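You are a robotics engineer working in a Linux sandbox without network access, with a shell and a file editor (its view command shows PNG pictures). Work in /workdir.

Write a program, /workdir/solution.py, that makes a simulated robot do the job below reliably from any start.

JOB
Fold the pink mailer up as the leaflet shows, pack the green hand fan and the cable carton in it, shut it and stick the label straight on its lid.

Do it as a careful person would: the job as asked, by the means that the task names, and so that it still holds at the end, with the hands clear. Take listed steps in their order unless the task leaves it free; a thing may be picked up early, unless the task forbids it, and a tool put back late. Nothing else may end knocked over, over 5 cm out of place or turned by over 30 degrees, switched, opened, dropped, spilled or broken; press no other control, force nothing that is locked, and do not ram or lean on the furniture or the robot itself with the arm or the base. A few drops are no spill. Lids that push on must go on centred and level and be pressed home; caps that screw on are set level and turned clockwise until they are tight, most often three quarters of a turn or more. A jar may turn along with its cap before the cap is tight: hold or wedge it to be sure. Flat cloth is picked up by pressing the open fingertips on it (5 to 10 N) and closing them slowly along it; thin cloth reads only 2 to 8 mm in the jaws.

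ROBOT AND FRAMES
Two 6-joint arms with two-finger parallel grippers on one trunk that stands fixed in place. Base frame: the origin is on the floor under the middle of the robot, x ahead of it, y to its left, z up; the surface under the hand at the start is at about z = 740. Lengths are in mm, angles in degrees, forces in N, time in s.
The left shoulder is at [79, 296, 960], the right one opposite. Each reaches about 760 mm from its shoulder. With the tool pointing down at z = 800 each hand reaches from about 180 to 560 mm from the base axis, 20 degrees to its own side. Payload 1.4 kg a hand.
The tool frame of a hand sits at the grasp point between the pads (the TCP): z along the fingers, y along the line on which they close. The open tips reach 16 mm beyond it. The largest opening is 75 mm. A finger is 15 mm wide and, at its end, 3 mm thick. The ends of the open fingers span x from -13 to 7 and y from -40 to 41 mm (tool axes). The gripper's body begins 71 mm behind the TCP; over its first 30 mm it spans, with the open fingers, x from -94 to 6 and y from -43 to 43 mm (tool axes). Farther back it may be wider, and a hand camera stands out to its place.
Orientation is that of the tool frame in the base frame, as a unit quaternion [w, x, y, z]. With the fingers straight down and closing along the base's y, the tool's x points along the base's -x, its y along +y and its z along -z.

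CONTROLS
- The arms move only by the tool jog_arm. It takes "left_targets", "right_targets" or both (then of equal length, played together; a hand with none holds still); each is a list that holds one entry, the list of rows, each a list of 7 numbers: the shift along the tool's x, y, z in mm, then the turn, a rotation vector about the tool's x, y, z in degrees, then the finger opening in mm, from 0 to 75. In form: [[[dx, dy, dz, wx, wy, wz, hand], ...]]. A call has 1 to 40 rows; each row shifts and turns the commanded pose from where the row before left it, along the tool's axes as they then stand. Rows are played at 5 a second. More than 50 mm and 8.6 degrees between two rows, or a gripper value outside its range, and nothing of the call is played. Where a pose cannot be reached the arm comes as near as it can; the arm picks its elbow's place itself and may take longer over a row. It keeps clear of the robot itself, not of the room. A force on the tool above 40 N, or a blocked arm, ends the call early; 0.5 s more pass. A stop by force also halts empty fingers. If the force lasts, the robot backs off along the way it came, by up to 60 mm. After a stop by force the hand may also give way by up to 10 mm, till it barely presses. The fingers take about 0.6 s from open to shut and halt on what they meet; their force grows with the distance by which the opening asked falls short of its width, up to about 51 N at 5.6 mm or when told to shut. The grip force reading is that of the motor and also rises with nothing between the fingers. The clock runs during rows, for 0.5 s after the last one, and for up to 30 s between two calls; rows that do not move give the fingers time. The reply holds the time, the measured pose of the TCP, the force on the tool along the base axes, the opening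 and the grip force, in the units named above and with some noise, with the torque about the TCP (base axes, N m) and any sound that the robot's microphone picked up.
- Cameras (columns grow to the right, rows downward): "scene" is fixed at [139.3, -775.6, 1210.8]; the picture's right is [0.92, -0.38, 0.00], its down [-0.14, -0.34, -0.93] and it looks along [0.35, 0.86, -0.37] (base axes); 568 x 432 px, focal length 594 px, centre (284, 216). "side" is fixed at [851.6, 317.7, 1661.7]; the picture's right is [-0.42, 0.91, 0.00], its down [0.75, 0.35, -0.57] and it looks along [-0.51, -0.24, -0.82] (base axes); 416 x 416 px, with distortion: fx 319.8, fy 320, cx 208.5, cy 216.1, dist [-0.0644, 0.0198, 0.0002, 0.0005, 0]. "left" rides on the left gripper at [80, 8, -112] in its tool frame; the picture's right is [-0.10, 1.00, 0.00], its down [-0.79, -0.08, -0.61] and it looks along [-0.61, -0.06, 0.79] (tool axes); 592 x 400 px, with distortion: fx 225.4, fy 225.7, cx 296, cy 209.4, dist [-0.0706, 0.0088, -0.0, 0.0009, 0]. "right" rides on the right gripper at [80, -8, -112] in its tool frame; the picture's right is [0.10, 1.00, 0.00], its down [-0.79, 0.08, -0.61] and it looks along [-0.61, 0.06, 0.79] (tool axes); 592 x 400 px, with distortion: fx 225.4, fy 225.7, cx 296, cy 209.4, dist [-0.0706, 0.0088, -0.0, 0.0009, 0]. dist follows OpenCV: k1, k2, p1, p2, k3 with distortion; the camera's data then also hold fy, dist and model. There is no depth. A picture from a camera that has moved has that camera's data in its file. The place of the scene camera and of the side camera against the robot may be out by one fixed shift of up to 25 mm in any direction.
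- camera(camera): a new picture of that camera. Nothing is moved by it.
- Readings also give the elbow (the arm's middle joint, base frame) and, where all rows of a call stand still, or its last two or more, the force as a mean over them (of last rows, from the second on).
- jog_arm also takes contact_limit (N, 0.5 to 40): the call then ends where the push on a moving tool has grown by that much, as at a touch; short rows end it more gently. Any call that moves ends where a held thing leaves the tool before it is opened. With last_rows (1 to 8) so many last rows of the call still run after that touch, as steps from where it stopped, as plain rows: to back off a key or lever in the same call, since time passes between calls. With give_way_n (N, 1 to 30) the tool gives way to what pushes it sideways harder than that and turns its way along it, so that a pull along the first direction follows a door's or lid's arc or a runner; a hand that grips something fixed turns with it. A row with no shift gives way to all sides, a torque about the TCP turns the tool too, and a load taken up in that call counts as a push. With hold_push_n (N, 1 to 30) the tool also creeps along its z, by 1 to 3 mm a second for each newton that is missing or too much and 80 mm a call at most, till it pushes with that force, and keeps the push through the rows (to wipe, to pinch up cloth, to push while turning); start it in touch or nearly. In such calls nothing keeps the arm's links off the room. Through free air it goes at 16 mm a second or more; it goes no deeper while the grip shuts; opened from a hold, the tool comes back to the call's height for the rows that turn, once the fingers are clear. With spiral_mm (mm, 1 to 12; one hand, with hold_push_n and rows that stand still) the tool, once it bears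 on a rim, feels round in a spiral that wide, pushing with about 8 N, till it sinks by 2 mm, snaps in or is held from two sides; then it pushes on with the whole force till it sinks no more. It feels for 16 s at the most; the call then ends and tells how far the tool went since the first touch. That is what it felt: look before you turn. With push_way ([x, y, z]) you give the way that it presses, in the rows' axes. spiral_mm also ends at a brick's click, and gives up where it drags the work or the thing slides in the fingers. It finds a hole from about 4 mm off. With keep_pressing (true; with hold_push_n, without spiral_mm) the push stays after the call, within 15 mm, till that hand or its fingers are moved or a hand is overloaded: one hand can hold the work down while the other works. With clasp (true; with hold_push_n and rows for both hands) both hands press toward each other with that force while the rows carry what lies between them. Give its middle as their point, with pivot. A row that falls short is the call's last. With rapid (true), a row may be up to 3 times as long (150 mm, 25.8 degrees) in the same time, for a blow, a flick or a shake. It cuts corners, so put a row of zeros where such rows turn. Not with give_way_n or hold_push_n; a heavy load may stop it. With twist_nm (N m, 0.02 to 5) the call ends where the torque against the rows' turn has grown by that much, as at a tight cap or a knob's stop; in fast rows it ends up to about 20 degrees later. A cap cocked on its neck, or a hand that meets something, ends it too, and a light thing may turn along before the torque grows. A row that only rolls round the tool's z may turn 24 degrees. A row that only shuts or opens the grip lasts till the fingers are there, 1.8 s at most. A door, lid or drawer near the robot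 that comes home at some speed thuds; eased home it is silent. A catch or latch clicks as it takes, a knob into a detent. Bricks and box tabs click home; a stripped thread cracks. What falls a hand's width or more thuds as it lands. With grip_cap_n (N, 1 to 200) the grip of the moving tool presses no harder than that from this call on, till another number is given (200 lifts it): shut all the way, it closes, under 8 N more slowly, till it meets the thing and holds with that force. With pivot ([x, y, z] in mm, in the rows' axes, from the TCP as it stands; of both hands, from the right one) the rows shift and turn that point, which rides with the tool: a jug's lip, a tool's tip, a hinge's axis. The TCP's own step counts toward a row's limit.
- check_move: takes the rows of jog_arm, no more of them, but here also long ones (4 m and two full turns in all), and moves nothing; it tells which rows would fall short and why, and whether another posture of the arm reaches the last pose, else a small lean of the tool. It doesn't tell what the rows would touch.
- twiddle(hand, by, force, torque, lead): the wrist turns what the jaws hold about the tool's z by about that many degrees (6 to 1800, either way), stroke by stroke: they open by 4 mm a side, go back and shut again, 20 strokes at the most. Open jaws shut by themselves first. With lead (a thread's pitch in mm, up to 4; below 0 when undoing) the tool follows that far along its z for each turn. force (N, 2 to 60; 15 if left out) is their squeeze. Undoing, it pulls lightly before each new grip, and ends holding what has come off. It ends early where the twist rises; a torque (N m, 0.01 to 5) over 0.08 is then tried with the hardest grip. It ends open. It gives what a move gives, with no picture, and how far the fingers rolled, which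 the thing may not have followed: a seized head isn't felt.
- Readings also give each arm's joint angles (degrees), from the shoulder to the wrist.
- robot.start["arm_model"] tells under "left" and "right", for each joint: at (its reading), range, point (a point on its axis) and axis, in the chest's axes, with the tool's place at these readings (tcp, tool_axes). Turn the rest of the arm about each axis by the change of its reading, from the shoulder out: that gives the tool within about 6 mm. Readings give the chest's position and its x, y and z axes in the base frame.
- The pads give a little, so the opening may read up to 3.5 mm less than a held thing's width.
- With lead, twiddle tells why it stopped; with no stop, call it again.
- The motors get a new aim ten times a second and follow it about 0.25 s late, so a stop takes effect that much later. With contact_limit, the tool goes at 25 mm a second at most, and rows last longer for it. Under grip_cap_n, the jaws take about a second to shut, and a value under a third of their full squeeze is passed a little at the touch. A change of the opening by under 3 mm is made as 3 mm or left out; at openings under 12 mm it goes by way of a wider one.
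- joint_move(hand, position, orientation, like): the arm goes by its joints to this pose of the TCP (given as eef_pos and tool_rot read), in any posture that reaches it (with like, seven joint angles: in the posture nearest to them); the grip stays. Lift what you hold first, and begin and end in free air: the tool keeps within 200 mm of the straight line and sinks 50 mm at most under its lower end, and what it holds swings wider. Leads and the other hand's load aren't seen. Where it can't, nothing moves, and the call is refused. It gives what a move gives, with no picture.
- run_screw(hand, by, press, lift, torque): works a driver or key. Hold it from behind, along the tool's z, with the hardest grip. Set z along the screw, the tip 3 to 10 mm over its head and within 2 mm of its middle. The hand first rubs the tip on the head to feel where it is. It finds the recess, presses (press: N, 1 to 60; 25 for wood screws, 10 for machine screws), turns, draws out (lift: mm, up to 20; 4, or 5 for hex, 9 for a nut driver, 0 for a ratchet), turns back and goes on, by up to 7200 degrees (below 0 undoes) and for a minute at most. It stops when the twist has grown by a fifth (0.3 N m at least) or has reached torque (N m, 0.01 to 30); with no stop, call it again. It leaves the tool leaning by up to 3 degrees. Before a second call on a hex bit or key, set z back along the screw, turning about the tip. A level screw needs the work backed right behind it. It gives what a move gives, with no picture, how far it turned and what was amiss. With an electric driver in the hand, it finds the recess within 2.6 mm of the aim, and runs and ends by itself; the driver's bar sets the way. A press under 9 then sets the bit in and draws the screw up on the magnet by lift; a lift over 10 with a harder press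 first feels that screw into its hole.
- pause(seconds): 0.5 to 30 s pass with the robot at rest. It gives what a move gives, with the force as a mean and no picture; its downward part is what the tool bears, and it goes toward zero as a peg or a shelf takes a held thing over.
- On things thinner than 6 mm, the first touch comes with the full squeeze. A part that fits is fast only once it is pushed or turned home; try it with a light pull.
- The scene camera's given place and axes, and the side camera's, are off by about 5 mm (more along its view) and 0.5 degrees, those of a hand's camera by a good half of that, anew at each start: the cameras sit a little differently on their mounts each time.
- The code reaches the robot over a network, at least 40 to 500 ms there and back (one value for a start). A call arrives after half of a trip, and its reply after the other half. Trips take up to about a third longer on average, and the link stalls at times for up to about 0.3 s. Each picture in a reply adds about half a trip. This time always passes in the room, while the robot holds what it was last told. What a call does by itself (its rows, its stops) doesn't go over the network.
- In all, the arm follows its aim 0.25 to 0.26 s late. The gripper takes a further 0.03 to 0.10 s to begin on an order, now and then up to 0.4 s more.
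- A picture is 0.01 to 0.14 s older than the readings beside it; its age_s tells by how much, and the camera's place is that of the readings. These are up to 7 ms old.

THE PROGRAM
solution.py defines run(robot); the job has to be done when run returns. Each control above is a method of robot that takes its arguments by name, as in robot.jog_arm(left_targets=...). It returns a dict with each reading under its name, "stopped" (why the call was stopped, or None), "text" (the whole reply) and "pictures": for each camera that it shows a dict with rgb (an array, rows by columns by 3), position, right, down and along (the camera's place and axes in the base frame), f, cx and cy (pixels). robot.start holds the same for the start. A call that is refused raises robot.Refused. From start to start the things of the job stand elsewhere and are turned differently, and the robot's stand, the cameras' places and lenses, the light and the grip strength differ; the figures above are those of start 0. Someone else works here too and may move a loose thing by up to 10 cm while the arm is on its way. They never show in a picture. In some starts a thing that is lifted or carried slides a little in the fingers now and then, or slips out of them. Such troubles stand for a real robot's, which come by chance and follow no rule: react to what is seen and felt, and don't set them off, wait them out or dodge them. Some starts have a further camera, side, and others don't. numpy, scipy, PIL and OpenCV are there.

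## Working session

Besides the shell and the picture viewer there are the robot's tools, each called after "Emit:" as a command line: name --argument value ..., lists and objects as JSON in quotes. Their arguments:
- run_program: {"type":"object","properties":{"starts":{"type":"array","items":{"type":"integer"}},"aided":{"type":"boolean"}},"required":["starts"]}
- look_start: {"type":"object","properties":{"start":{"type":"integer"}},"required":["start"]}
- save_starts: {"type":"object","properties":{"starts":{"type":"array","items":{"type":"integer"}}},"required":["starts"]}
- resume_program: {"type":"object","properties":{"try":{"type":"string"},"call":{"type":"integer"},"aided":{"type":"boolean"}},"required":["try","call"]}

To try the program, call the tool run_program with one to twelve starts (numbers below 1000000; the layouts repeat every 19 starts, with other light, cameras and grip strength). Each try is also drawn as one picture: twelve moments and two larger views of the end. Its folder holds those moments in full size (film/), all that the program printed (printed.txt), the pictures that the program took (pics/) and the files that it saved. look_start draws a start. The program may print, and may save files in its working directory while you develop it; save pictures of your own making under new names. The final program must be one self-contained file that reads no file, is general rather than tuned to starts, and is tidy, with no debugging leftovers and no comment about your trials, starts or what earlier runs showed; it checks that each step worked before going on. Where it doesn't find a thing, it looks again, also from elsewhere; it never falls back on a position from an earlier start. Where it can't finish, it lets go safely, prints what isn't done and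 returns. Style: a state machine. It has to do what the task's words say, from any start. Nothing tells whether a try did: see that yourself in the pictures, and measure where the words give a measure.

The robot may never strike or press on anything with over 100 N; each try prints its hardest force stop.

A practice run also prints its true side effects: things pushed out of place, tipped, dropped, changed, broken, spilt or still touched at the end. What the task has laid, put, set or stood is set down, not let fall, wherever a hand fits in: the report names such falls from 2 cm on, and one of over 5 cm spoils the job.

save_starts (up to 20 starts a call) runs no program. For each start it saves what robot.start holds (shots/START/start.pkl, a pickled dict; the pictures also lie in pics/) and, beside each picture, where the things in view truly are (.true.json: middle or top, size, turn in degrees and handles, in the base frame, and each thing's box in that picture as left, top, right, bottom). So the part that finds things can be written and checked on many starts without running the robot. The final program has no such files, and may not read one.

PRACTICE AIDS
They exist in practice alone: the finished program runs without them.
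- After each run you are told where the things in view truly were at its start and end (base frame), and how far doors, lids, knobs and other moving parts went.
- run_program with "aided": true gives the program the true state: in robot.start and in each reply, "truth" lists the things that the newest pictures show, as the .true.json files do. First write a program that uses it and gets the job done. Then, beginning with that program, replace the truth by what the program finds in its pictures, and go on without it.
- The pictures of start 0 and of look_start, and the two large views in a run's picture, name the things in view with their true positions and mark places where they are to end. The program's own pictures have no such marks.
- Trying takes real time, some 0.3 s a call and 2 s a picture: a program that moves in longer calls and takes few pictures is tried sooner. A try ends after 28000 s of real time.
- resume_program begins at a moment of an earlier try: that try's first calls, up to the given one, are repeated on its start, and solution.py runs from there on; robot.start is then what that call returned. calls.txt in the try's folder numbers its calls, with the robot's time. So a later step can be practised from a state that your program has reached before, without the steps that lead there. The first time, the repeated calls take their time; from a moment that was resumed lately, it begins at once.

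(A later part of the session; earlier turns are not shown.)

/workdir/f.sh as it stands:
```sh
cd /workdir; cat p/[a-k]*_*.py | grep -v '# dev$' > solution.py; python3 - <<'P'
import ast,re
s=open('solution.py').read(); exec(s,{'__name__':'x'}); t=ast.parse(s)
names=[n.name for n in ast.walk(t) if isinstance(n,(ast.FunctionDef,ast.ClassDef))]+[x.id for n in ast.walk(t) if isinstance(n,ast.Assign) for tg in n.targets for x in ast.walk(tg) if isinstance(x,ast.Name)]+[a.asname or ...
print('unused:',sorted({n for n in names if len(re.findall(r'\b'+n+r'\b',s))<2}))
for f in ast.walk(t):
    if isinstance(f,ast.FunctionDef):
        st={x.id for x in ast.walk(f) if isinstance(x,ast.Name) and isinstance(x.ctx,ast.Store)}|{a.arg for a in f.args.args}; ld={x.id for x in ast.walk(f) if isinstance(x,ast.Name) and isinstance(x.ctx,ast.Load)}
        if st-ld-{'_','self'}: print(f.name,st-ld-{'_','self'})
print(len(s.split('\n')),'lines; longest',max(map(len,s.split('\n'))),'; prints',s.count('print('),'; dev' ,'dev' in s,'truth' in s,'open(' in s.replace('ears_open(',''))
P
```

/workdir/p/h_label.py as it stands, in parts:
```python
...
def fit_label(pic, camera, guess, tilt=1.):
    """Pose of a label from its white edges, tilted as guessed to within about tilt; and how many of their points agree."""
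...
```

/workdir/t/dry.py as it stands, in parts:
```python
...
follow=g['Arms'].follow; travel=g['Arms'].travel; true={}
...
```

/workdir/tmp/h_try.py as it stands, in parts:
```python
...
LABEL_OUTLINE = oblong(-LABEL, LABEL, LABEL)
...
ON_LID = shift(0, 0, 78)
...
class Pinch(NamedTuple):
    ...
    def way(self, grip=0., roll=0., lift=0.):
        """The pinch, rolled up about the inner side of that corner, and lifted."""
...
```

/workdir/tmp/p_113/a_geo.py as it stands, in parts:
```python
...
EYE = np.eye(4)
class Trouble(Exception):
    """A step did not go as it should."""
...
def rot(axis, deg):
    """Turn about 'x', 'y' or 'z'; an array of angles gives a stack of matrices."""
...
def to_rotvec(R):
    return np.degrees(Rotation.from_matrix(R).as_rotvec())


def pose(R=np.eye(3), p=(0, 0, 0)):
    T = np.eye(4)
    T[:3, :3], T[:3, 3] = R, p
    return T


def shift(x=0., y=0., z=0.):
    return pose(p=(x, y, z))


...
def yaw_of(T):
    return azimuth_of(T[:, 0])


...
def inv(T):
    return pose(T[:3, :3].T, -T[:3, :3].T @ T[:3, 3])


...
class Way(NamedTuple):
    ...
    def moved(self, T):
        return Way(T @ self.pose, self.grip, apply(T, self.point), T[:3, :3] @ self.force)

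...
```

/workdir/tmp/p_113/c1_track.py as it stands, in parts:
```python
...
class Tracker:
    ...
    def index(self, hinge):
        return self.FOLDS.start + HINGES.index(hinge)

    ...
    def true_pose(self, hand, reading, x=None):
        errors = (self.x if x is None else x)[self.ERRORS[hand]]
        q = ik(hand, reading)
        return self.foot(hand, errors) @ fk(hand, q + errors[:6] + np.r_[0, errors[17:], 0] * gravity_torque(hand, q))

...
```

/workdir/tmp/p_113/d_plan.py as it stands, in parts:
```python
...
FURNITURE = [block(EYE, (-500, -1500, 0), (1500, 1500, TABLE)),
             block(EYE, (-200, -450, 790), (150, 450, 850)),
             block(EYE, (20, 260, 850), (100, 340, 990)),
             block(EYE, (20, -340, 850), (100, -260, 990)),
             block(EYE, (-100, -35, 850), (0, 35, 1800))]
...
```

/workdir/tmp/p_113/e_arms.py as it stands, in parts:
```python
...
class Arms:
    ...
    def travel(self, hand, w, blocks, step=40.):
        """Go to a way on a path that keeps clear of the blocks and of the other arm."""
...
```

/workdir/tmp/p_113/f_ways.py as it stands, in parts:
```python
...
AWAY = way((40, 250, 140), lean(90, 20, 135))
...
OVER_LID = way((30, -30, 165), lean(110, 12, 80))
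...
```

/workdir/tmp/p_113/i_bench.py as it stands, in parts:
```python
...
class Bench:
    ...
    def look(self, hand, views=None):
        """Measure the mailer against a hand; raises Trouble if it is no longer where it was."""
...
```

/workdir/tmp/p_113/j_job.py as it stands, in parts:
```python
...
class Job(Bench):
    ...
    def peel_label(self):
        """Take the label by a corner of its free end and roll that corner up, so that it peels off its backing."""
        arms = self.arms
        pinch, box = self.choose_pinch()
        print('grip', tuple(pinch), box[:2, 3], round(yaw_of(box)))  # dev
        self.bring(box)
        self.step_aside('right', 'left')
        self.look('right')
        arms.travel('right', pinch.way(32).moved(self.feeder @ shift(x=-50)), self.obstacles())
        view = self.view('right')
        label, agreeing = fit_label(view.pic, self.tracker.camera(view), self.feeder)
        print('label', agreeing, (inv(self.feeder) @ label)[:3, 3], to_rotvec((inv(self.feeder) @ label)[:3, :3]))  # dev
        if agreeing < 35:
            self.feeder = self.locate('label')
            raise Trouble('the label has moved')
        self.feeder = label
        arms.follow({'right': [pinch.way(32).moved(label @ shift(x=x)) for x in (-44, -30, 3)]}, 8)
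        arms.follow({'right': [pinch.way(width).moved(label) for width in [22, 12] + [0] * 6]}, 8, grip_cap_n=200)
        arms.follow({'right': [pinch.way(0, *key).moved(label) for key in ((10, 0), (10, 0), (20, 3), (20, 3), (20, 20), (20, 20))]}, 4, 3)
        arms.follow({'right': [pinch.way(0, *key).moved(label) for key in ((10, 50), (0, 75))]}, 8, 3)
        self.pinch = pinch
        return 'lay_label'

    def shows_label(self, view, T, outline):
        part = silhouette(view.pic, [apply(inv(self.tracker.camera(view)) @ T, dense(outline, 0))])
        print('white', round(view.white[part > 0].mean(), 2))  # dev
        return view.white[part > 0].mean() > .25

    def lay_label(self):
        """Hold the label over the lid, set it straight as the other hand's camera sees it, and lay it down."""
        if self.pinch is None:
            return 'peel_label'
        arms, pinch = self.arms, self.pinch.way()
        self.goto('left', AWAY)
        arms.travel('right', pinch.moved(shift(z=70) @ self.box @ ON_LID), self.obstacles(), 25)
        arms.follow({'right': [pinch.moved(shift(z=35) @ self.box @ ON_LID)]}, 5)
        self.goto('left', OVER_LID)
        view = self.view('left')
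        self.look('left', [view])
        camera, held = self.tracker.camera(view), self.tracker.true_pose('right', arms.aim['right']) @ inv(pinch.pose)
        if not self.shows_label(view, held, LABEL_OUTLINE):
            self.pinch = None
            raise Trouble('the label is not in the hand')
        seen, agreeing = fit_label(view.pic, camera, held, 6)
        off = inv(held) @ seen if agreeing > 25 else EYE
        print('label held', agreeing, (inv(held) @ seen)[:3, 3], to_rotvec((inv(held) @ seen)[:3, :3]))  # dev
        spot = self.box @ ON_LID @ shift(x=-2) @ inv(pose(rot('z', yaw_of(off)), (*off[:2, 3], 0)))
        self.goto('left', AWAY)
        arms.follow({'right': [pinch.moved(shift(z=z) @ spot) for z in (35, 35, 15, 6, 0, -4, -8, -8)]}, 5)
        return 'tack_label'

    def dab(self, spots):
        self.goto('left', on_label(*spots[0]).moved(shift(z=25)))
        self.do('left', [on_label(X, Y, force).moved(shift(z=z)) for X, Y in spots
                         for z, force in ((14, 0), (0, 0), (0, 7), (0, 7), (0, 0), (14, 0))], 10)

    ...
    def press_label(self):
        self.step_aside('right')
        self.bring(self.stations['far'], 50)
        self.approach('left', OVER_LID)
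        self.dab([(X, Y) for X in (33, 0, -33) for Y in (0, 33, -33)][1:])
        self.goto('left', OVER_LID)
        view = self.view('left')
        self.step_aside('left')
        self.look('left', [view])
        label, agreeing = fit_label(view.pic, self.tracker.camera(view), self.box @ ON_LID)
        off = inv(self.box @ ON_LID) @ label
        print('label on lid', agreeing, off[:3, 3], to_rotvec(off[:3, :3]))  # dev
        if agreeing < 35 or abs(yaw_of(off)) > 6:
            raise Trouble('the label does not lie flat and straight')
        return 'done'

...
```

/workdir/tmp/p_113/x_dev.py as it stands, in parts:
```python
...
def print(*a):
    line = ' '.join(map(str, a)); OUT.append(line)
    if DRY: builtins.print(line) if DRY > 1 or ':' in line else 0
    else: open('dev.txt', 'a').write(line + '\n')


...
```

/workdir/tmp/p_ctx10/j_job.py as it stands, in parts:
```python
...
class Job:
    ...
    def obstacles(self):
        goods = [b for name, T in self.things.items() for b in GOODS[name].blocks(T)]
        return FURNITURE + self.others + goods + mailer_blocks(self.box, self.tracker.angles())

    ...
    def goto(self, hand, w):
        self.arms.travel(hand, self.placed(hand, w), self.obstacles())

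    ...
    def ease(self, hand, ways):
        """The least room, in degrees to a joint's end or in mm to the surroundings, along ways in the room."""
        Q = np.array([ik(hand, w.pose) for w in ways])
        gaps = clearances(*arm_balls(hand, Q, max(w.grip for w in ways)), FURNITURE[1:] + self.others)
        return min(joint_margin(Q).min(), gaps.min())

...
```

```bash
cd /workdir; python3 - <<'E'
s=open('p/j_job.py').read()
a=s.index("    def lay_label(self):"); b=s.index("    def dab(self")
s=s[:a]+'''    def label_in_hand(self):
        """How the label is off its place in the right hand, as the left one sees it: over the lid or, if that glares, over the table."""
        arms, pinch, offsets = self.arms, self.pinch.way(), [(30, EYE)]
        for beyond in (shift(z=35), shift(100, 0, 60)):
            way_there = pinch.moved(self.box @ ON_LID @ beyond)
            if max(offsets)[0] < 45 and self.ease('right', [way_there], FURNITURE) > 0:
                arms.follow({'right': [way_there]}, 5)
                self.goto('left', OVER_LID)
                view = self.view('left')
                self.look('left', [view])
                camera, held = self.tracker.camera(view), self.tracker.true_pose('right', arms.aim['right']) @ inv(pinch.pose)
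                if not self.shows_label(view, held @ HANGING, LABEL_OUTLINE):
                    self.pinch = None
                    raise Trouble('the label is not in the hand')
                seen, agreeing = fit_label(view.pic, camera, held @ HANGING, 4)
                offsets.append((agreeing, inv(held) @ seen @ inv(HANGING)))
        return max(offsets, key=lambda offset: offset[0])[1]

'''+s[a:]
E
sed -n 1,15p p/j_job.py; grep -n "^OVER_LID\|^AWAY\|^ASIDE" p/*.py; cat p/k_run.py; cat t/dry.py | head -60
```

```text
# ---------------------------------------------------------------- the job

class Job(Bench):
    """Each state is a method that does one step, checks it and returns the name of the next state."""

    def __init__(self, robot):
        super().__init__(robot)
        self.table = np.zeros(GRID.shape[:2], bool)
        self.stations = {}
        self.carried = None
        self.pinch = None

    # ------------------------------------------------------------ getting ready

p/f_ways.py:131:ASIDE = way((0, 200, 120), lean(90, 20, 180))
p/f_ways.py:132:AWAY = way((40, 250, 140), lean(90, 20, 135))
p/f_ways.py:134:OVER_LID = way((30, -30, 165), lean(110, 12, 80))


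STATES = ('survey', 'clear_table', 'lift_wing', 'raise_front_wall', 'raise_back_wall', 'crease_back_wall', 'crease_front_wall',
          'fold_right_ears', 'straighten_front_wall', 'straighten_back_wall', 'roll_right_side', 'flatten_wing', 'fold_left_ears',
          'roll_left_side', 'pack', 'fold_wings', 'bend_tuck', 'shut_lid', 'peel_label', 'lay_label', 'tack_label',
          'release_label', 'press_label')
TRIES = 5


def attempt(job, step):
    """What a step of the job returns, or None after trouble."""
    try:
        return getattr(job, step)()
    except (Trouble, job.robot.Refused) as trouble:
        print(f'{step}: {trouble}')


def work(job, state):
    """Run the states; one that meets trouble is tried again. Returns the state at which the work has ended."""
    tries = Counter()
    while state != 'done' and tries[state] < TRIES:
        tries[state] += 1
        following = attempt(job, state)
        if following is None:
            attempt(job, 'recover')
        state = following or state
    return state


def run(robot):
    job = Job(robot)
    state = work(job, STATES[0])
    if state == 'done':
        print('The mailer is folded, packed, shut and labelled.')
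    else:
        attempt(job, 'give_up')
        print('Not done:', ', '.join(name.replace('_', ' ') for name in STATES[STATES.index(state):]))
"usage: dry.py layouts [verbose]; kinematic run of the whole job with true places"
import sys,pickle,os,builtins
sys.path.insert(0,'/workdir/t'); import data as T, numpy as np, time
g={'__name__':'sol'}; exec(compile(open(os.environ.get('SOL','/workdir/solution.py')).read(),'solution.py','exec'),g); g['DRY']=2 if len(sys.argv)>2 else 1; g['RESUME']=False; g['STOP']=os.environ.get('STOP'); g['TRIES']=1; worst={}
class Fake:
    Refused=KeyboardInterrupt
    def __init__(s,n): s.start=T.start(n); s.start.pop('truth',0); s.t=0; s.last={}; s.w={}
    def __getattr__(s,k):
        def call(**kw):
            if k=='check_move': return dict(text='every row is in reach')
            j=s.job; r=dict(s.start,stopped=None,text='time: 0',truth=[]); s.t+=.5+.2*max([len(v[0]) for a,v in kw.items() if a.endswith('targets')],default=0); r['time_s']=s.t
            for h in T.HANDS:
                A=j.arms.aim[h]
                for x in kw.get(h+'_targets',[[]])[0]: A=A@T.pose(T.from_rotvec(x[3:6]),x[:3])
                A=s.last.get(h,A); gr=kw[h+'_targets'][0][-1][6] if h+'_targets' in kw else j.arms.grip[h]; r[h+'_eef_pos']=A[:3,3]; r[h+'_tool_rot']=np.roll(T.Rotation.from_matrix(A[:3,:3]).as_quat(),1); r[h+'_width']=max(gr,s.w.get(h,8.5))
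            j.arms.clicks+=2
            return r
        return call
D=g['Dev']; J=g['Job']; init=D.__init__
def init2(s,r): fake.job=s; init(s,r)
D.__init__=init2
follow=g['Arms'].follow; travel=g['Arms'].travel; true={}
def follow2(s,ways,*a,**k):
    f=sys._getframe(1)
    while f.f_code.co_name in('do','follow2'): f=f.f_back
    name=f.f_code.co_name; j=fake.job; w=worst.setdefault(name,dict(lim=(99,),hand=(99,),plate=(99,),goods=(99,),feeder=(99,),q1=(99,),lean=(99,)))
    for i in range(min(map(len,ways.values()))):
        for h in ways: true[h]=(ways[h][i].pose,ways[h][i].grip)
        B={h:T.arm_balls(h,T.ik(h,true.get(h,(s.where(h),))[0]),true.get(h,(0,s.grip[h]))[1]) for h in T.HANDS}
        w['hand']=min(w['hand'],(T.clearances(*B['left'],[],B['right']).min(),))
        for h in ways:
            q=T.ik(h,s.aim_for(h,ways[h][i])); w['lim']=min(w['lim'],(T.joint_margin(q),h[0],str(q.round())))
            w['q1']=min(w['q1'],(74-q[1],h[0])); C=s.tracker.command(h,ways[h][i].pose); w['lean']=min(w['lean'],(-T.norm(T.to_rotvec((T.inv(C)@g['within_reach'](h,C))[:3,:3])),h[0]))
            w['plate']=min(w['plate'],(T.clearances(*T.arm_balls(h,q,ways[h][i].grip),T.FURNITURE[1:]).min(),h[0]))
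            gaps=T.clearances(*B[h],j.surroundings()[5:])[0]
            if name not in('peel_label',): w['feeder']=min(w['feeder'],(gaps[:2].min(),h[0]))
            if name not in('pick','pull','put') and len(gaps)>2: w['goods']=min(w['goods'],(gaps[2:].min(),h[0]))
    for h in ways: fake.last[h]=s.tracker.command(h,ways[h][-1].pose)
    follow(s,ways,*a,**k)
def travel2(s,h,w,*a,**k):
    fake.last.pop(h,0); true.pop(h,0); t=time.time()
    try: travel(s,h,w,*a,**k)
    except g['Trouble']:
        pickle.dump((h,T.ik(h,s.where(h)),T.ik(h,w.pose),max(w.grip,s.grip[h]),s.load[h],[tuple(b) for b in a[0]],s.balls(T.OTHER[h])),open(f'/workdir/tmp/fail{N}.pkl','wb')); raise
    if time.time()-t>8: print('slow plan %.0f s'%(time.time()-t),sys._getframe(2).f_code.co_name)
g['Arms'].follow=follow2; g['Arms'].travel=travel2
D.look=D.find_mailer=D.sight=D.recover=lambda s,*a,**k:None; D.views=lambda s,*a:[]
def check(s,h):
    for k,v in s.expected.items(): s.tracker.expect(k,v)
D.lag=lambda s,h:0
D.check=check
pick=J.pick
def pick2(s,name,grasp): fake.w['left']=g['GOODS'][name].width; pick(s,name,grasp); fake.w["left"]=8.5
J.pick=pick2
D.locate=lambda s,n,*a:T.shift(x=-125)@s.things[n]
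g['fit_label']=lambda p,c,guess,*a:(guess,60); g['fit_goods']=lambda t,v,n,guess:(guess,1)
D.in_box=lambda s,n:s.goto('left',g['OVER_BOX']) or True
class V:
    def __init__(s,n): s.name=n; s.pic=fake.start['pictures'][n]; s.white=np.ones(s.pic['rgb'].shape[:2])
D.view=lambda s,n:V(n)
```

```bash
cd /workdir; python3 - <<'E'
s=open('p/j_job.py').read()
a=s.index("    def lay_label(self):"); b=s.index("    def dab(self")
s=s[:a]+'''    def label_in_hand(self):
        """How the label is off its place in the right hand, as the left one sees it: over the lid or, if that glares, farther in front."""
        arms, pinch = self.arms, self.pinch.way()
        most, off = 30, EYE
        for place in (shift(z=35), shift(-45, 0, 42)):
            arms.follow({'right': [pinch.moved(self.box @ ON_LID @ place)]}, 5)
            self.goto('left', OVER_LID)
            view = self.view('left')
            self.look('left', [view])
            camera, held = self.tracker.camera(view), self.tracker.true_pose('right', arms.aim['right']) @ inv(pinch.pose)
            if not self.shows_label(view, held @ HANGING, LABEL_OUTLINE):
                self.pinch = None
                raise Trouble('the label is not in the hand')
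            seen, agreeing = fit_label(view.pic, camera, held @ HANGING, 4)
            print('label held', agreeing, (inv(held) @ seen)[:3, 3], to_rotvec((inv(held) @ seen)[:3, :3]))  # dev
            if agreeing > most:
                most, off = agreeing, inv(held) @ seen @ inv(HANGING)
            if most > 50:
                break
        return pose(rot('z', yaw_of(off)), (*off[:2, 3], 0))

    def lay_label(self):
        """Hold the label over the lid, set it straight and lay it down."""
        if self.pinch is None:
            return 'peel_label'
        pinch = self.pinch.way()
        self.goto('left', AWAY)
        self.arms.travel('right', pinch.moved(shift(z=70) @ self.box @ ON_LID), self.obstacles(), 25)
        off = self.label_in_hand()
        self.goto('left', AWAY)
        self.arms.follow({'right': [pinch.moved(self.box @ ON_LID @ shift(z=z) @ inv(off)) for z in (42, 35, 15, 6, 0, -4, -8, -8)]}, 5)
        return 'tack_label'

'''+s[b:]
s=s.replace("fit_label(view.pic, self.tracker.camera(view), self.feeder)","fit_label(view.pic, self.tracker.camera(view), self.feeder, 3)")
s=s.replace("if agreeing < 35 or abs(yaw_of(off)) > 6:","if agreeing < 35 or abs(yaw_of(off)) > 6 or abs(off[0, 3]) > 13:")
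open('p/j_job.py','w').write(s)
E
sh b.sh 'GUARD=False'; RAND=100 timeout 300 python3 t/dry.py 9 | tail -8 | cut -c1-400
```

```text
--- 9
done press_label t=672 0 troubles
  edge 136.0 [array([320.,  10.]), array([320.,  10.]), array([371.,  70.])] park fan [290. 480.] 60 38.3404 park carton [510. 420.] -90 41.5144 grip (32, 12, -1) [371.  70.] 20
```

```bash
cd /workdir; sh f.sh; cp solution.py tmp/final_114.py; rm -rf tmp/p_114; cp -r p tmp/p_114
```

```text
unused: ['run']
2276 lines; longest 143 ; prints 8 ; dev False False False
```

Emit:
run_program --starts '[160,180,190,191,194,198,199,204,205,206,207,212]'

```text
start 160: the program ran to its end; ended at 1000 s after 692 calls; force stops 0; side effects: none; picture: runs/114_start160/film.png
truly, at the start (base frame, mm): pink mailer middle [316.0, 0.0, 741.0], turned -79.0 degrees; green hand fan middle [346.0, 365.0, 761.0], turned -149.0 degrees; pink mailer inside top [320.0, 1.0, 743.0], turned -79.0 degrees; cable carton middle [561.0, 283.0, 749.0], turned -143.0 degrees; label middle [605.0, -279.0, 815.0], turned -115.0 degrees; pink mailer right outer wall middle [346.0, -148.0, 741.0], turned to -0.0 degrees (shut 90.0, open 0.0); pink mailer right front ear middle [247.0, -154.0, 741.0], turned to -0.0 degrees (shut 90.0, open 0.0); pink mailer right wall top middle [354.0, -188.0, 741.0], turned to 0.0 degrees (shut 90.0, open 0.0); pink mailer right back ear middle [439.0, -116.0, 741.0], turned to 0.0 degrees (shut 90.0, open 0.0); pink mailer front wall middle [219.0, -19.0, 741.0], turned to 0.0 degrees (shut 90.0, open 0.0); pink mailer back wall middle [414.0, 19.0, 741.0], turned to -0.0 degrees (shut 90.0, open 0.0); pink mailer right inner wall middle [362.0, -228.0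, 741.0], turned to 0.0 degrees (shut 90.0, open 0.0); pink mailer left outer wall middle [287.0, 148.0, 741.0], turned to 0.0 degrees (shut 90.0, open 0.0); pink mailer left wall top middle [279.0, 188.0, 741.0], turned to 0.0 degrees (shut 90.0, open 0.0); pink mailer left inner wall middle [271.0, 228.0, 741.0], turned to 0.0 degrees (shut 90.0, open 0.0); pink mailer left back ear middle [385.0, 154.0, 741.0], turned to 0.0 degrees (shut 90.0, open 0.0)
truly, at the end (base frame, mm): label middle [379.0, 41.0, 816.0], turned -90.0 degrees; pink mailer left wall top middle [379.0, 151.0, 816.0], turned to 90.7 degrees (shut 90.0, open 0.0); pink mailer right wall top middle [377.0, -69.0, 816.0], turned to 92.6 degrees (shut 90.0, open 0.0); pink mailer left outer wall middle [379.0, 154.0, 779.0], turned to 89.6 degrees (shut 90.0, open 0.0); pink mailer left inner wall middle [379.0, 147.0, 779.0], turned to 88.7 degrees (shut 90.0, open 0.0); pink mailer right outer wall middle [377.0, -73.0, 779.0], turned to 89.7 degrees (shut 90.0, open 0.0); pink mailer right lid wing middle [379.0, -60.0, 786.0], turned to 92.8 degrees (shut 90.0, open 0.0); pink mailer right inner wall middle [377.0, -66.0, 779.0], turned to 86.9 degrees (shut 90.0, open 0.0); pink mailer lid middle [378.0, 41.0, 814.0], turned to 91.2 degrees (shut 90.0, open 0.0); pink mailer tuck flap middle [319.0, 41.0, 778.0], turned to 88.5 degrees (shut 90.0, open 0.0); pink mailer front wall middle [316.0, 41.0, 779.0], turned to 89.3 degrees (shut 90.0, open 0.0); pink mailer back wall middle [439.0, 40.0, 779.0], turned to 91.0 degrees (shut 90.0, open 0.0); label feeder middle [635.0, -293.0, 777.0], turned -115.0 degrees
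truly, parts that move: pink mailer right outer wall turns from 90 (shut) to 0 (open) degrees: -0 at the start, -0.1 to 90.3 on the way, 89.7 at the end; pink mailer right front ear turns from 90 (shut) to 0 (open) degrees: -0 at the start, -25.2 to 152.8 on the way, 89.6 at the end; pink mailer right wall top turns from 90 (shut) to 0 (open) degrees: 0 at the start, 0 to 94.1 on the way, 92.6 at the end; pink mailer right back ear turns from 90 (shut) to 0 (open) degrees: 0 at the start, -32.9 to 155.2 on the way, 89.6 at the end; pink mailer front wall turns from 90 (shut) to 0 (open) degrees: 0 at the start, 0 to 147.5 on the way, 89.3 at the end; pink mailer back wall turns from 90 (shut) to 0 (open) degrees: -0 at the start, -1.2 to 149.6 on the way, 91 at the end; pink mailer right inner wall turns from 90 (shut) to 0 (open) degrees: 0 at the start, 0 to 110.9 on the way, 86.9 at the end; pink mailer left outer wall turns from 90 (shut) to 0 (open) degrees: 0 at the start, -0.1 to 90.3 on the way, 89.6 at the end
roll_right_side: the tabs of the right side wall have not clicked
The mailer is folded, packed, shut and labelled.

start 180: the program ran to its end; ended at 1086 s after 829 calls; force stops 0; side effects: none; picture: runs/114_start180/film.png
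truly, at the start (base frame, mm): pink mailer middle [251.0, -68.0, 741.0], turned -90.0 degrees; green hand fan middle [313.0, 449.0, 761.0], turned -39.0 degrees; pink mailer inside top [255.0, -68.0, 743.0], turned -90.0 degrees; cable carton middle [358.0, 255.0, 749.0], turned -149.0 degrees; label middle [498.0, -370.0, 815.0], turned -63.0 degrees; pink mailer back wall middle [351.0, -68.0, 741.0], turned to -0.0 degrees (shut 90.0, open 0.0); pink mailer left inner wall middle [253.0, 164.0, 741.0], turned to 0.0 degrees (shut 90.0, open 0.0); pink mailer right back ear middle [348.0, -206.0, 741.0], turned to 0.0 degrees (shut 90.0, open 0.0); pink mailer left wall top middle [253.0, 124.0, 741.0], turned to 0.0 degrees (shut 90.0, open 0.0); pink mailer left back ear middle [350.0, 69.0, 741.0], turned to 0.0 degrees (shut 90.0, open 0.0); pink mailer right outer wall middle [250.0, -219.0, 741.0], turned to -0.0 degrees (shut 90.0, open 0.0); pink mailer left outer wall middle [252.0, 83.0, 741.0], turned to 0.0 degrees (shut 90.0, open 0.0); pink mailer lid middle [448.0, -69.0, 741.0], turned to -0.0 degrees (shut 90.0, open 0.0); pink mailer right lid wing middle [447.0, -199.0, 741.0], turned to 0.0 degrees (shut 90.0, open 0.0); pink mailer left lid wing middle [449.0, 61.0, 741.0], turned to 0.0 degrees (shut 90.0, open 0.0); pink mailer right wall top middle [250.0, -259.0, 741.0], turned to 0.0 degrees (shut 90.0, open 0.0)
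truly, at the end (base frame, mm): green hand fan middle [371.0, 77.0, 764.0], turned 176.0 degrees; label middle [377.0, 68.0, 820.0], turned -92.0 degrees; pink mailer left wall top middle [377.0, 178.0, 816.0], turned to 91.2 degrees (shut 90.0, open 0.0); pink mailer right wall top middle [370.0, -42.0, 816.0], turned to 91.0 degrees (shut 90.0, open 0.0); pink mailer left outer wall middle [377.0, 181.0, 779.0], turned to 89.6 degrees (shut 90.0, open 0.0); pink mailer right outer wall middle [370.0, -46.0, 779.0], turned to 89.6 degrees (shut 90.0, open 0.0); pink mailer right lid wing middle [370.0, -33.0, 790.0], turned to 91.9 degrees (shut 90.0, open 0.0); pink mailer right inner wall middle [370.0, -38.0, 779.0], turned to 88.4 degrees (shut 90.0, open 0.0); pink mailer lid middle [374.0, 68.0, 818.0], turned to 87.4 degrees (shut 90.0, open 0.0); pink mailer tuck flap middle [315.0, 70.0, 786.0], turned to 92.3 degrees (shut 90.0, open 0.0); pink mailer back wall middle [435.0, 66.0, 779.0], turned to 91.0 degrees (shut 90.0, open 0.0); pink mailer front wall middle [312.0, 70.0, 779.0], turned to 89.3 degrees (shut 90.0, open 0.0); label feeder middle [527.0, -354.0, 777.0], turned -63.0 degrees; mailer leaflet middle [742.0, 63.0, 873.0], turned -84.0 degrees
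truly, parts that move: pink mailer back wall turns from 90 (shut) to 0 (open) degrees: -0 at the start, -1.3 to 150.6 on the way, 91 at the end; pink mailer left inner wall turns from 90 (shut) to 0 (open) degrees: 0 at the start, 0 to 108.7 on the way, 87.9 at the end; pink mailer right back ear turns from 90 (shut) to 0 (open) degrees: 0 at the start, -36.6 to 154.9 on the way, 90 at the end; pink mailer left wall top turns from 90 (shut) to 0 (open) degrees: 0 at the start, 0 to 99.3 on the way, 91.2 at the end; pink mailer left back ear turns from 90 (shut) to 0 (open) degrees: 0 at the start, -36.6 to 155.3 on the way, 89.6 at the end; pink mailer right outer wall turns from 90 (shut) to 0 (open) degrees: -0 at the start, -0.1 to 90.3 on the way, 89.6 at the end; pink mailer left outer wall turns from 90 (shut) to 0 (open) degrees: 0 at the start, -0.1 to 90.3 on the way, 89.6 at the end; pink mailer lid turns from 90 (shut) to 0 (open) degrees: -0 at the start, -6.5 to 87.8 on the way, 87.4 at the end
clear_table: the fan has moved
clear_table: the fan has moved
clear_table: the fan has moved
clear_table: the carton has moved
lay_label: the move cannot be made: right hand would fall short: row 3, 4, 5, 6, 7, 8, 9 (row 3: the arm would meet the other arm; short by 5.0 mm and 0.0 degrees; no clear posture reaches the last pose from here; it does with the tool turned by [18.0, 19.0, 14.0] degrees about the base axes)
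lay_label: the move cannot be made: right hand would fall short: row 3, 4, 5, 6, 7, 8, 9, 10 (row 3: the arm would meet the other arm; short by 4.0 mm and 0.0 degrees; no clear posture reaches the last pose from here; it does with the tool turned by [18.0, 19.0, 14.0] degrees about the base axes)
lay_label: the move cannot be made: right hand would fall short: row 3, 4, 5, 6, 7, 8, 9, 10 (row 3: the arm would meet the other arm; short by 4.0 mm and 0.0 degrees; no clear posture reaches the last pose from here; it does with the tool turned by [18.0, 19.0, 14.0] degrees about the base axes)
lay_label: the move cannot be made: right hand would fall short: row 3, 4, 5, 6, 7, 8, 9, 10 (row 3: the arm would meet the other arm; short by 4.0 mm and 0.0 degrees; no clear posture reaches the last pose from here; it does with the tool turned by [18.0, 19.0, 14.0] degrees about the base axes)
press_label: the label does not lie flat and straight
The mailer is folded, packed, shut and labelled.

start 190: the program ran to its end; ended at 913 s after 602 calls; force stops 0; side effects: none; picture: runs/114_start190/film.png
truly, at the start (base frame, mm): pink mailer middle [327.0, -46.0, 741.0], turned -95.0 degrees; green hand fan middle [279.0, 425.0, 761.0], turned 143.0 degrees; pink mailer inside top [331.0, -46.0, 743.0], turned -95.0 degrees; cable carton middle [506.0, 403.0, 749.0], turned -171.0 degrees; label middle [492.0, -310.0, 815.0], turned -108.0 degrees; pink mailer front wall middle [228.0, -37.0, 741.0], turned to 0.0 degrees (shut 90.0, open 0.0); pink mailer left inner wall middle [348.0, 185.0, 741.0], turned to 0.0 degrees (shut 90.0, open 0.0); pink mailer left wall top middle [344.0, 145.0, 741.0], turned to 0.0 degrees (shut 90.0, open 0.0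); pink mailer right front ear middle [217.0, -174.0, 741.0], turned to -0.0 degrees (shut 90.0, open 0.0); pink mailer left front ear middle [242.0, 100.0, 741.0], turned to -0.0 degrees (shut 90.0, open 0.0); pink mailer left outer wall middle [341.0, 104.0, 741.0], turned to 0.0 degrees (shut 90.0, open 0.0); pink mailer right outer wall middle [313.0, -196.0, 741.0], turned to -0.0 degrees (shut 90.0, open 0.0); pink mailer back wall middle [425.0, -55.0, 741.0], turned to -0.0 degrees (shut 90.0, open 0.0); pink mailer left back ear middle [437.0, 82.0, 741.0], turned to 0.0 degrees (shut 90.0, open 0.0); pink mailer right wall top middle [309.0, -237.0, 741.0], turned to 0.0 degrees (shut 90.0, open 0.0); pink mailer right back ear middle [411.0, -192.0, 741.0], turned to 0.0 degrees (shut 90.0, open 0.0)
truly, at the end (base frame, mm): label middle [371.0, 133.0, 816.0], turned -92.0 degrees; pink mailer left wall top middle [375.0, 243.0, 816.0], turned to 90.6 degrees (shut 90.0, open 0.0); pink mailer right wall top middle [368.0, 23.0, 817.0], turned to 89.1 degrees (shut 90.0, open 0.0); pink mailer left outer wall middle [375.0, 246.0, 779.0], turned to 89.6 degrees (shut 90.0, open 0.0); pink mailer right outer wall middle [368.0, 19.0, 779.0], turned to 89.6 degrees (shut 90.0, open 0.0); pink mailer left inner wall middle [375.0, 239.0, 779.0], turned to 88.8 degrees (shut 90.0, open 0.0); pink mailer right inner wall middle [368.0, 26.0, 780.0], turned to 90.4 degrees (shut 90.0, open 0.0); pink mailer right lid wing middle [370.0, 32.0, 786.0], turned to 93.1 degrees (shut 90.0, open 0.0); pink mailer lid middle [372.0, 133.0, 814.0], turned to 91.2 degrees (shut 90.0, open 0.0); pink mailer back wall middle [432.0, 131.0, 779.0], turned to 91.0 degrees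 (shut 90.0, open 0.0); pink mailer tuck flap middle [312.0, 135.0, 778.0], turned to 88.5 degrees (shut 90.0, open 0.0); pink mailer front wall middle [309.0, 135.0, 779.0], turned to 89.3 degrees (shut 90.0, open 0.0); label feeder middle [523.0, -320.0, 777.0], turned -108.0 degrees; mailer leaflet middle [761.0, -32.0, 873.0], turned -96.0 degrees
truly, parts that move: pink mailer front wall turns from 90 (shut) to 0 (open) degrees: 0 at the start, 0 to 146 on the way, 89.3 at the end; pink mailer left inner wall turns from 90 (shut) to 0 (open) degrees: 0 at the start, 0 to 107.4 on the way, 88.8 at the end; pink mailer left wall top turns from 90 (shut) to 0 (open) degrees: 0 at the start, 0 to 99.5 on the way, 90.6 at the end; pink mailer right front ear turns from 90 (shut) to 0 (open) degrees: -0 at the start, -22 to 153.7 on the way, 90 at the end; pink mailer left front ear turns from 90 (shut) to 0 (open) degrees: -0 at the start, -22 to 154.2 on the way, 89.5 at the end; pink mailer left outer wall turns from 90 (shut) to 0 (open) degrees: 0 at the start, -0.1 to 90.3 on the way, 89.6 at the end; pink mailer right outer wall turns from 90 (shut) to 0 (open) degrees: -0 at the start, -0.1 to 90.3 on the way, 89.6 at the end; pink mailer back wall turns from 90 (shut) to 0 (open) degrees: -0 at the start, -1.2 to 149.7 on the way, 91 at the end
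The mailer is folded, packed, shut and labelled.

start 191: the program ran to its end; ended at 863 s after 592 calls; force stops 0; side effects: none; picture: runs/114_start191/film.png
truly, at the start (base frame, mm): pink mailer middle [367.0, -78.0, 741.0], turned -92.0 degrees; green hand fan middle [505.0, 377.0, 761.0], turned -164.0 degrees; pink mailer inside top [371.0, -78.0, 743.0], turned -92.0 degrees; cable carton middle [360.0, 300.0, 749.0], turned 2.0 degrees; label middle [452.0, -356.0, 815.0], turned -101.0 degrees; pink mailer front wall middle [268.0, -74.0, 741.0], turned to 0.0 degrees (shut 90.0, open 0.0); pink mailer right front ear middle [264.0, -212.0, 741.0], turned to -0.0 degrees (shut 90.0, open 0.0); pink mailer left front ear middle [274.0, 63.0, 741.0], turned to -0.0 degrees (shut 90.0, open 0.0); pink mailer right outer wall middle [361.0, -229.0, 741.0], turned to -0.0 degrees (shut 90.0, open 0.0); pink mailer right wall top middle [359.0, -270.0, 741.0], turned to 0.0 degrees (shut 90.0, open 0.0); pink mailer left outer wall middle [372.0, 73.0, 741.0], turned to 0.0 degrees (shut 90.0, open 0.0); pink mailer left wall top middle [374.0, 114.0, 741.0], turned to 0.0 degrees (shut 90.0, open 0.0); pink mailer left inner wall middle [376.0, 154.0, 741.0], turned to 0.0 degrees (shut 90.0, open 0.0); pink mailer back wall middle [466.0, -82.0, 741.0], turned to -0.0 degrees (shut 90.0, open 0.0); pink mailer right back ear middle [459.0, -219.0, 741.0], turned to 0.0 degrees (shut 90.0, open 0.0); pink mailer right inner wall middle [358.0, -310.0, 741.0], turned to 0.0 degrees (shut 90.0, open 0.0)
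truly, at the end (base frame, mm): label middle [374.0, 117.0, 816.0], turned -90.0 degrees; pink mailer left wall top middle [375.0, 225.0, 816.0], turned to 90.9 degrees (shut 90.0, open 0.0); pink mailer right wall top middle [374.0, 5.0, 817.0], turned to 89.9 degrees (shut 90.0, open 0.0); pink mailer left outer wall middle [376.0, 228.0, 779.0], turned to 89.6 degrees (shut 90.0, open 0.0); pink mailer right outer wall middle [374.0, 1.0, 779.0], turned to 89.6 degrees (shut 90.0, open 0.0); pink mailer left lid wing middle [377.0, 216.0, 786.0], turned to 92.4 degrees (shut 90.0, open 0.0); pink mailer left inner wall middle [375.0, 221.0, 779.0], turned to 88.6 degrees (shut 90.0, open 0.0); pink mailer right lid wing middle [375.0, 14.0, 786.0], turned to 92.5 degrees (shut 90.0, open 0.0); pink mailer right inner wall middle [374.0, 9.0, 780.0], turned to 89.6 degrees (shut 90.0, open 0.0); pink mailer lid middle [375.0, 115.0, 814.0], turned to 91.2 degrees (shut 90.0, open 0.0); pink mailer tuck flap middle [316.0, 115.0, 778.0], turned to 88.5 degrees (shut 90.0, open 0.0); pink mailer front wall middle [313.0, 115.0, 779.0], turned to 89.3 degrees (shut 90.0, open 0.0); pink mailer back wall middle [436.0, 114.0, 779.0], turned to 91.0 degrees (shut 90.0, open 0.0); label feeder middle [484.0, -362.0, 777.0], turned -101.0 degrees
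truly, parts that move: pink mailer front wall turns from 90 (shut) to 0 (open) degrees: 0 at the start, 0 to 146.1 on the way, 89.3 at the end; pink mailer right front ear turns from 90 (shut) to 0 (open) degrees: -0 at the start, -22.1 to 154.5 on the way, 90 at the end; pink mailer left front ear turns from 90 (shut) to 0 (open) degrees: -0 at the start, -22.1 to 156.2 on the way, 89.6 at the end; pink mailer right outer wall turns from 90 (shut) to 0 (open) degrees: -0 at the start, -0.1 to 90.3 on the way, 89.6 at the end; pink mailer right wall top turns from 90 (shut) to 0 (open) degrees: 0 at the start, 0 to 91 on the way, 89.9 at the end; pink mailer left outer wall turns from 90 (shut) to 0 (open) degrees: 0 at the start, -0.1 to 90.3 on the way, 89.6 at the end; pink mailer left wall top turns from 90 (shut) to 0 (open) degrees: 0 at the start, 0 to 99.3 on the way, 90.9 at the end; pink mailer left inner wall turns from 90 (shut) to 0 (open) degrees: 0 at the start, -0.1 to 107.8 on the way, 88.6 at the end
The mailer is folded, packed, shut and labelled.

start 194: the program ran to its end; ended at 948 s after 598 calls; force stops 0; side effects: none; picture: runs/114_start194/film.png
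truly, at the start (base frame, mm): pink mailer middle [395.0, -92.0, 741.0], turned -120.0 degrees; green hand fan middle [449.0, 422.0, 761.0], turned -127.0 degrees; pink mailer inside top [399.0, -94.0, 743.0], turned -120.0 degrees; cable carton middle [436.0, 246.0, 749.0], turned -107.0 degrees; label middle [497.0, -419.0, 815.0], turned -99.0 degrees; pink mailer front wall middle [310.0, -42.0, 741.0], turned to 0.0 degrees (shut 90.0, open 0.0); pink mailer right front ear middle [242.0, -162.0, 741.0], turned to -0.0 degrees (shut 90.0, open 0.0); pink mailer right outer wall middle [320.0, -222.0, 741.0], turned to -0.0 degrees (shut 90.0, open 0.0); pink mailer right wall top middle [300.0, -258.0, 741.0], turned to 0.0 degrees (shut 90.0, open 0.0); pink mailer right back ear middle [412.0, -260.0, 741.0], turned to 0.0 degrees (shut 90.0, open 0.0); pink mailer back wall middle [481.0, -141.0, 741.0], turned to -0.0 degrees (shut 90.0, open 0.0); pink mailer right inner wall middle [280.0, -293.0, 741.0], turned to 0.0 degrees (shut 90.0, open 0.0); pink mailer left front ear middle [379.0, 76.0, 741.0], turned to -0.0 degrees (shut 90.0, open 0.0); pink mailer left outer wall middle [471.0, 39.0, 741.0], turned to 0.0 degrees (shut 90.0, open 0.0); pink mailer left wall top middle [491.0, 75.0, 741.0], turned to 0.0 degrees (shut 90.0, open 0.0); pink mailer left back ear middle [549.0, -21.0, 741.0], turned to 0.0 degrees (shut 90.0, open 0.0)
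truly, at the end (base frame, mm): label middle [372.0, 35.0, 816.0], turned -91.0 degrees; pink mailer left wall top middle [373.0, 145.0, 817.0], turned to 89.6 degrees (shut 90.0, open 0.0); pink mailer right wall top middle [370.0, -75.0, 817.0], turned to 89.4 degrees (shut 90.0, open 0.0); pink mailer left outer wall middle [373.0, 149.0, 779.0], turned to 89.6 degrees (shut 90.0, open 0.0); pink mailer right outer wall middle [369.0, -79.0, 779.0], turned to 89.6 degrees (shut 90.0, open 0.0); pink mailer left inner wall middle [373.0, 141.0, 780.0], turned to 89.9 degrees (shut 90.0, open 0.0); pink mailer right inner wall middle [370.0, -71.0, 780.0], turned to 90.0 degrees (shut 90.0, open 0.0); pink mailer right lid wing middle [371.0, -66.0, 786.0], turned to 92.9 degrees (shut 90.0, open 0.0); pink mailer lid middle [372.0, 35.0, 814.0], turned to 91.3 degrees (shut 90.0, open 0.0); pink mailer tuck flap middle [312.0, 36.0, 778.0], turned to 88.3 degrees (shut 90.0, open 0.0); pink mailer front wall middle [309.0, 36.0, 779.0], turned to 89.4 degrees (shut 90.0, open 0.0); pink mailer back wall middle [432.0, 34.0, 779.0], turned to 90.9 degrees (shut 90.0, open 0.0); label feeder middle [529.0, -424.0, 777.0], turned -99.0 degrees
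truly, parts that move: pink mailer front wall turns from 90 (shut) to 0 (open) degrees: 0 at the start, 0 to 147.8 on the way, 89.4 at the end; pink mailer right front ear turns from 90 (shut) to 0 (open) degrees: -0 at the start, -26.9 to 151.5 on the way, 90 at the end; pink mailer right outer wall turns from 90 (shut) to 0 (open) degrees: -0 at the start, -0.1 to 90.3 on the way, 89.6 at the end; pink mailer right wall top turns from 90 (shut) to 0 (open) degrees: 0 at the start, 0 to 91 on the way, 89.4 at the end; pink mailer right back ear turns from 90 (shut) to 0 (open) degrees: 0 at the start, -39.1 to 155.3 on the way, 90 at the end; pink mailer back wall turns from 90 (shut) to 0 (open) degrees: -0 at the start, -1.1 to 151.6 on the way, 90.9 at the end; pink mailer right inner wall turns from 90 (shut) to 0 (open) degrees: 0 at the start, 0 to 110.9 on the way, 90 at the end; pink mailer left front ear turns from 90 (shut) to 0 (open) degrees: -0 at the start, -26.9 to 156 on the way, 89.5 at the end
The mailer is folded, packed, shut and labelled.

start 198: the program ran to its end; ended at 996 s after 599 calls; force stops 0; side effects: none; picture: runs/114_start198/film.png
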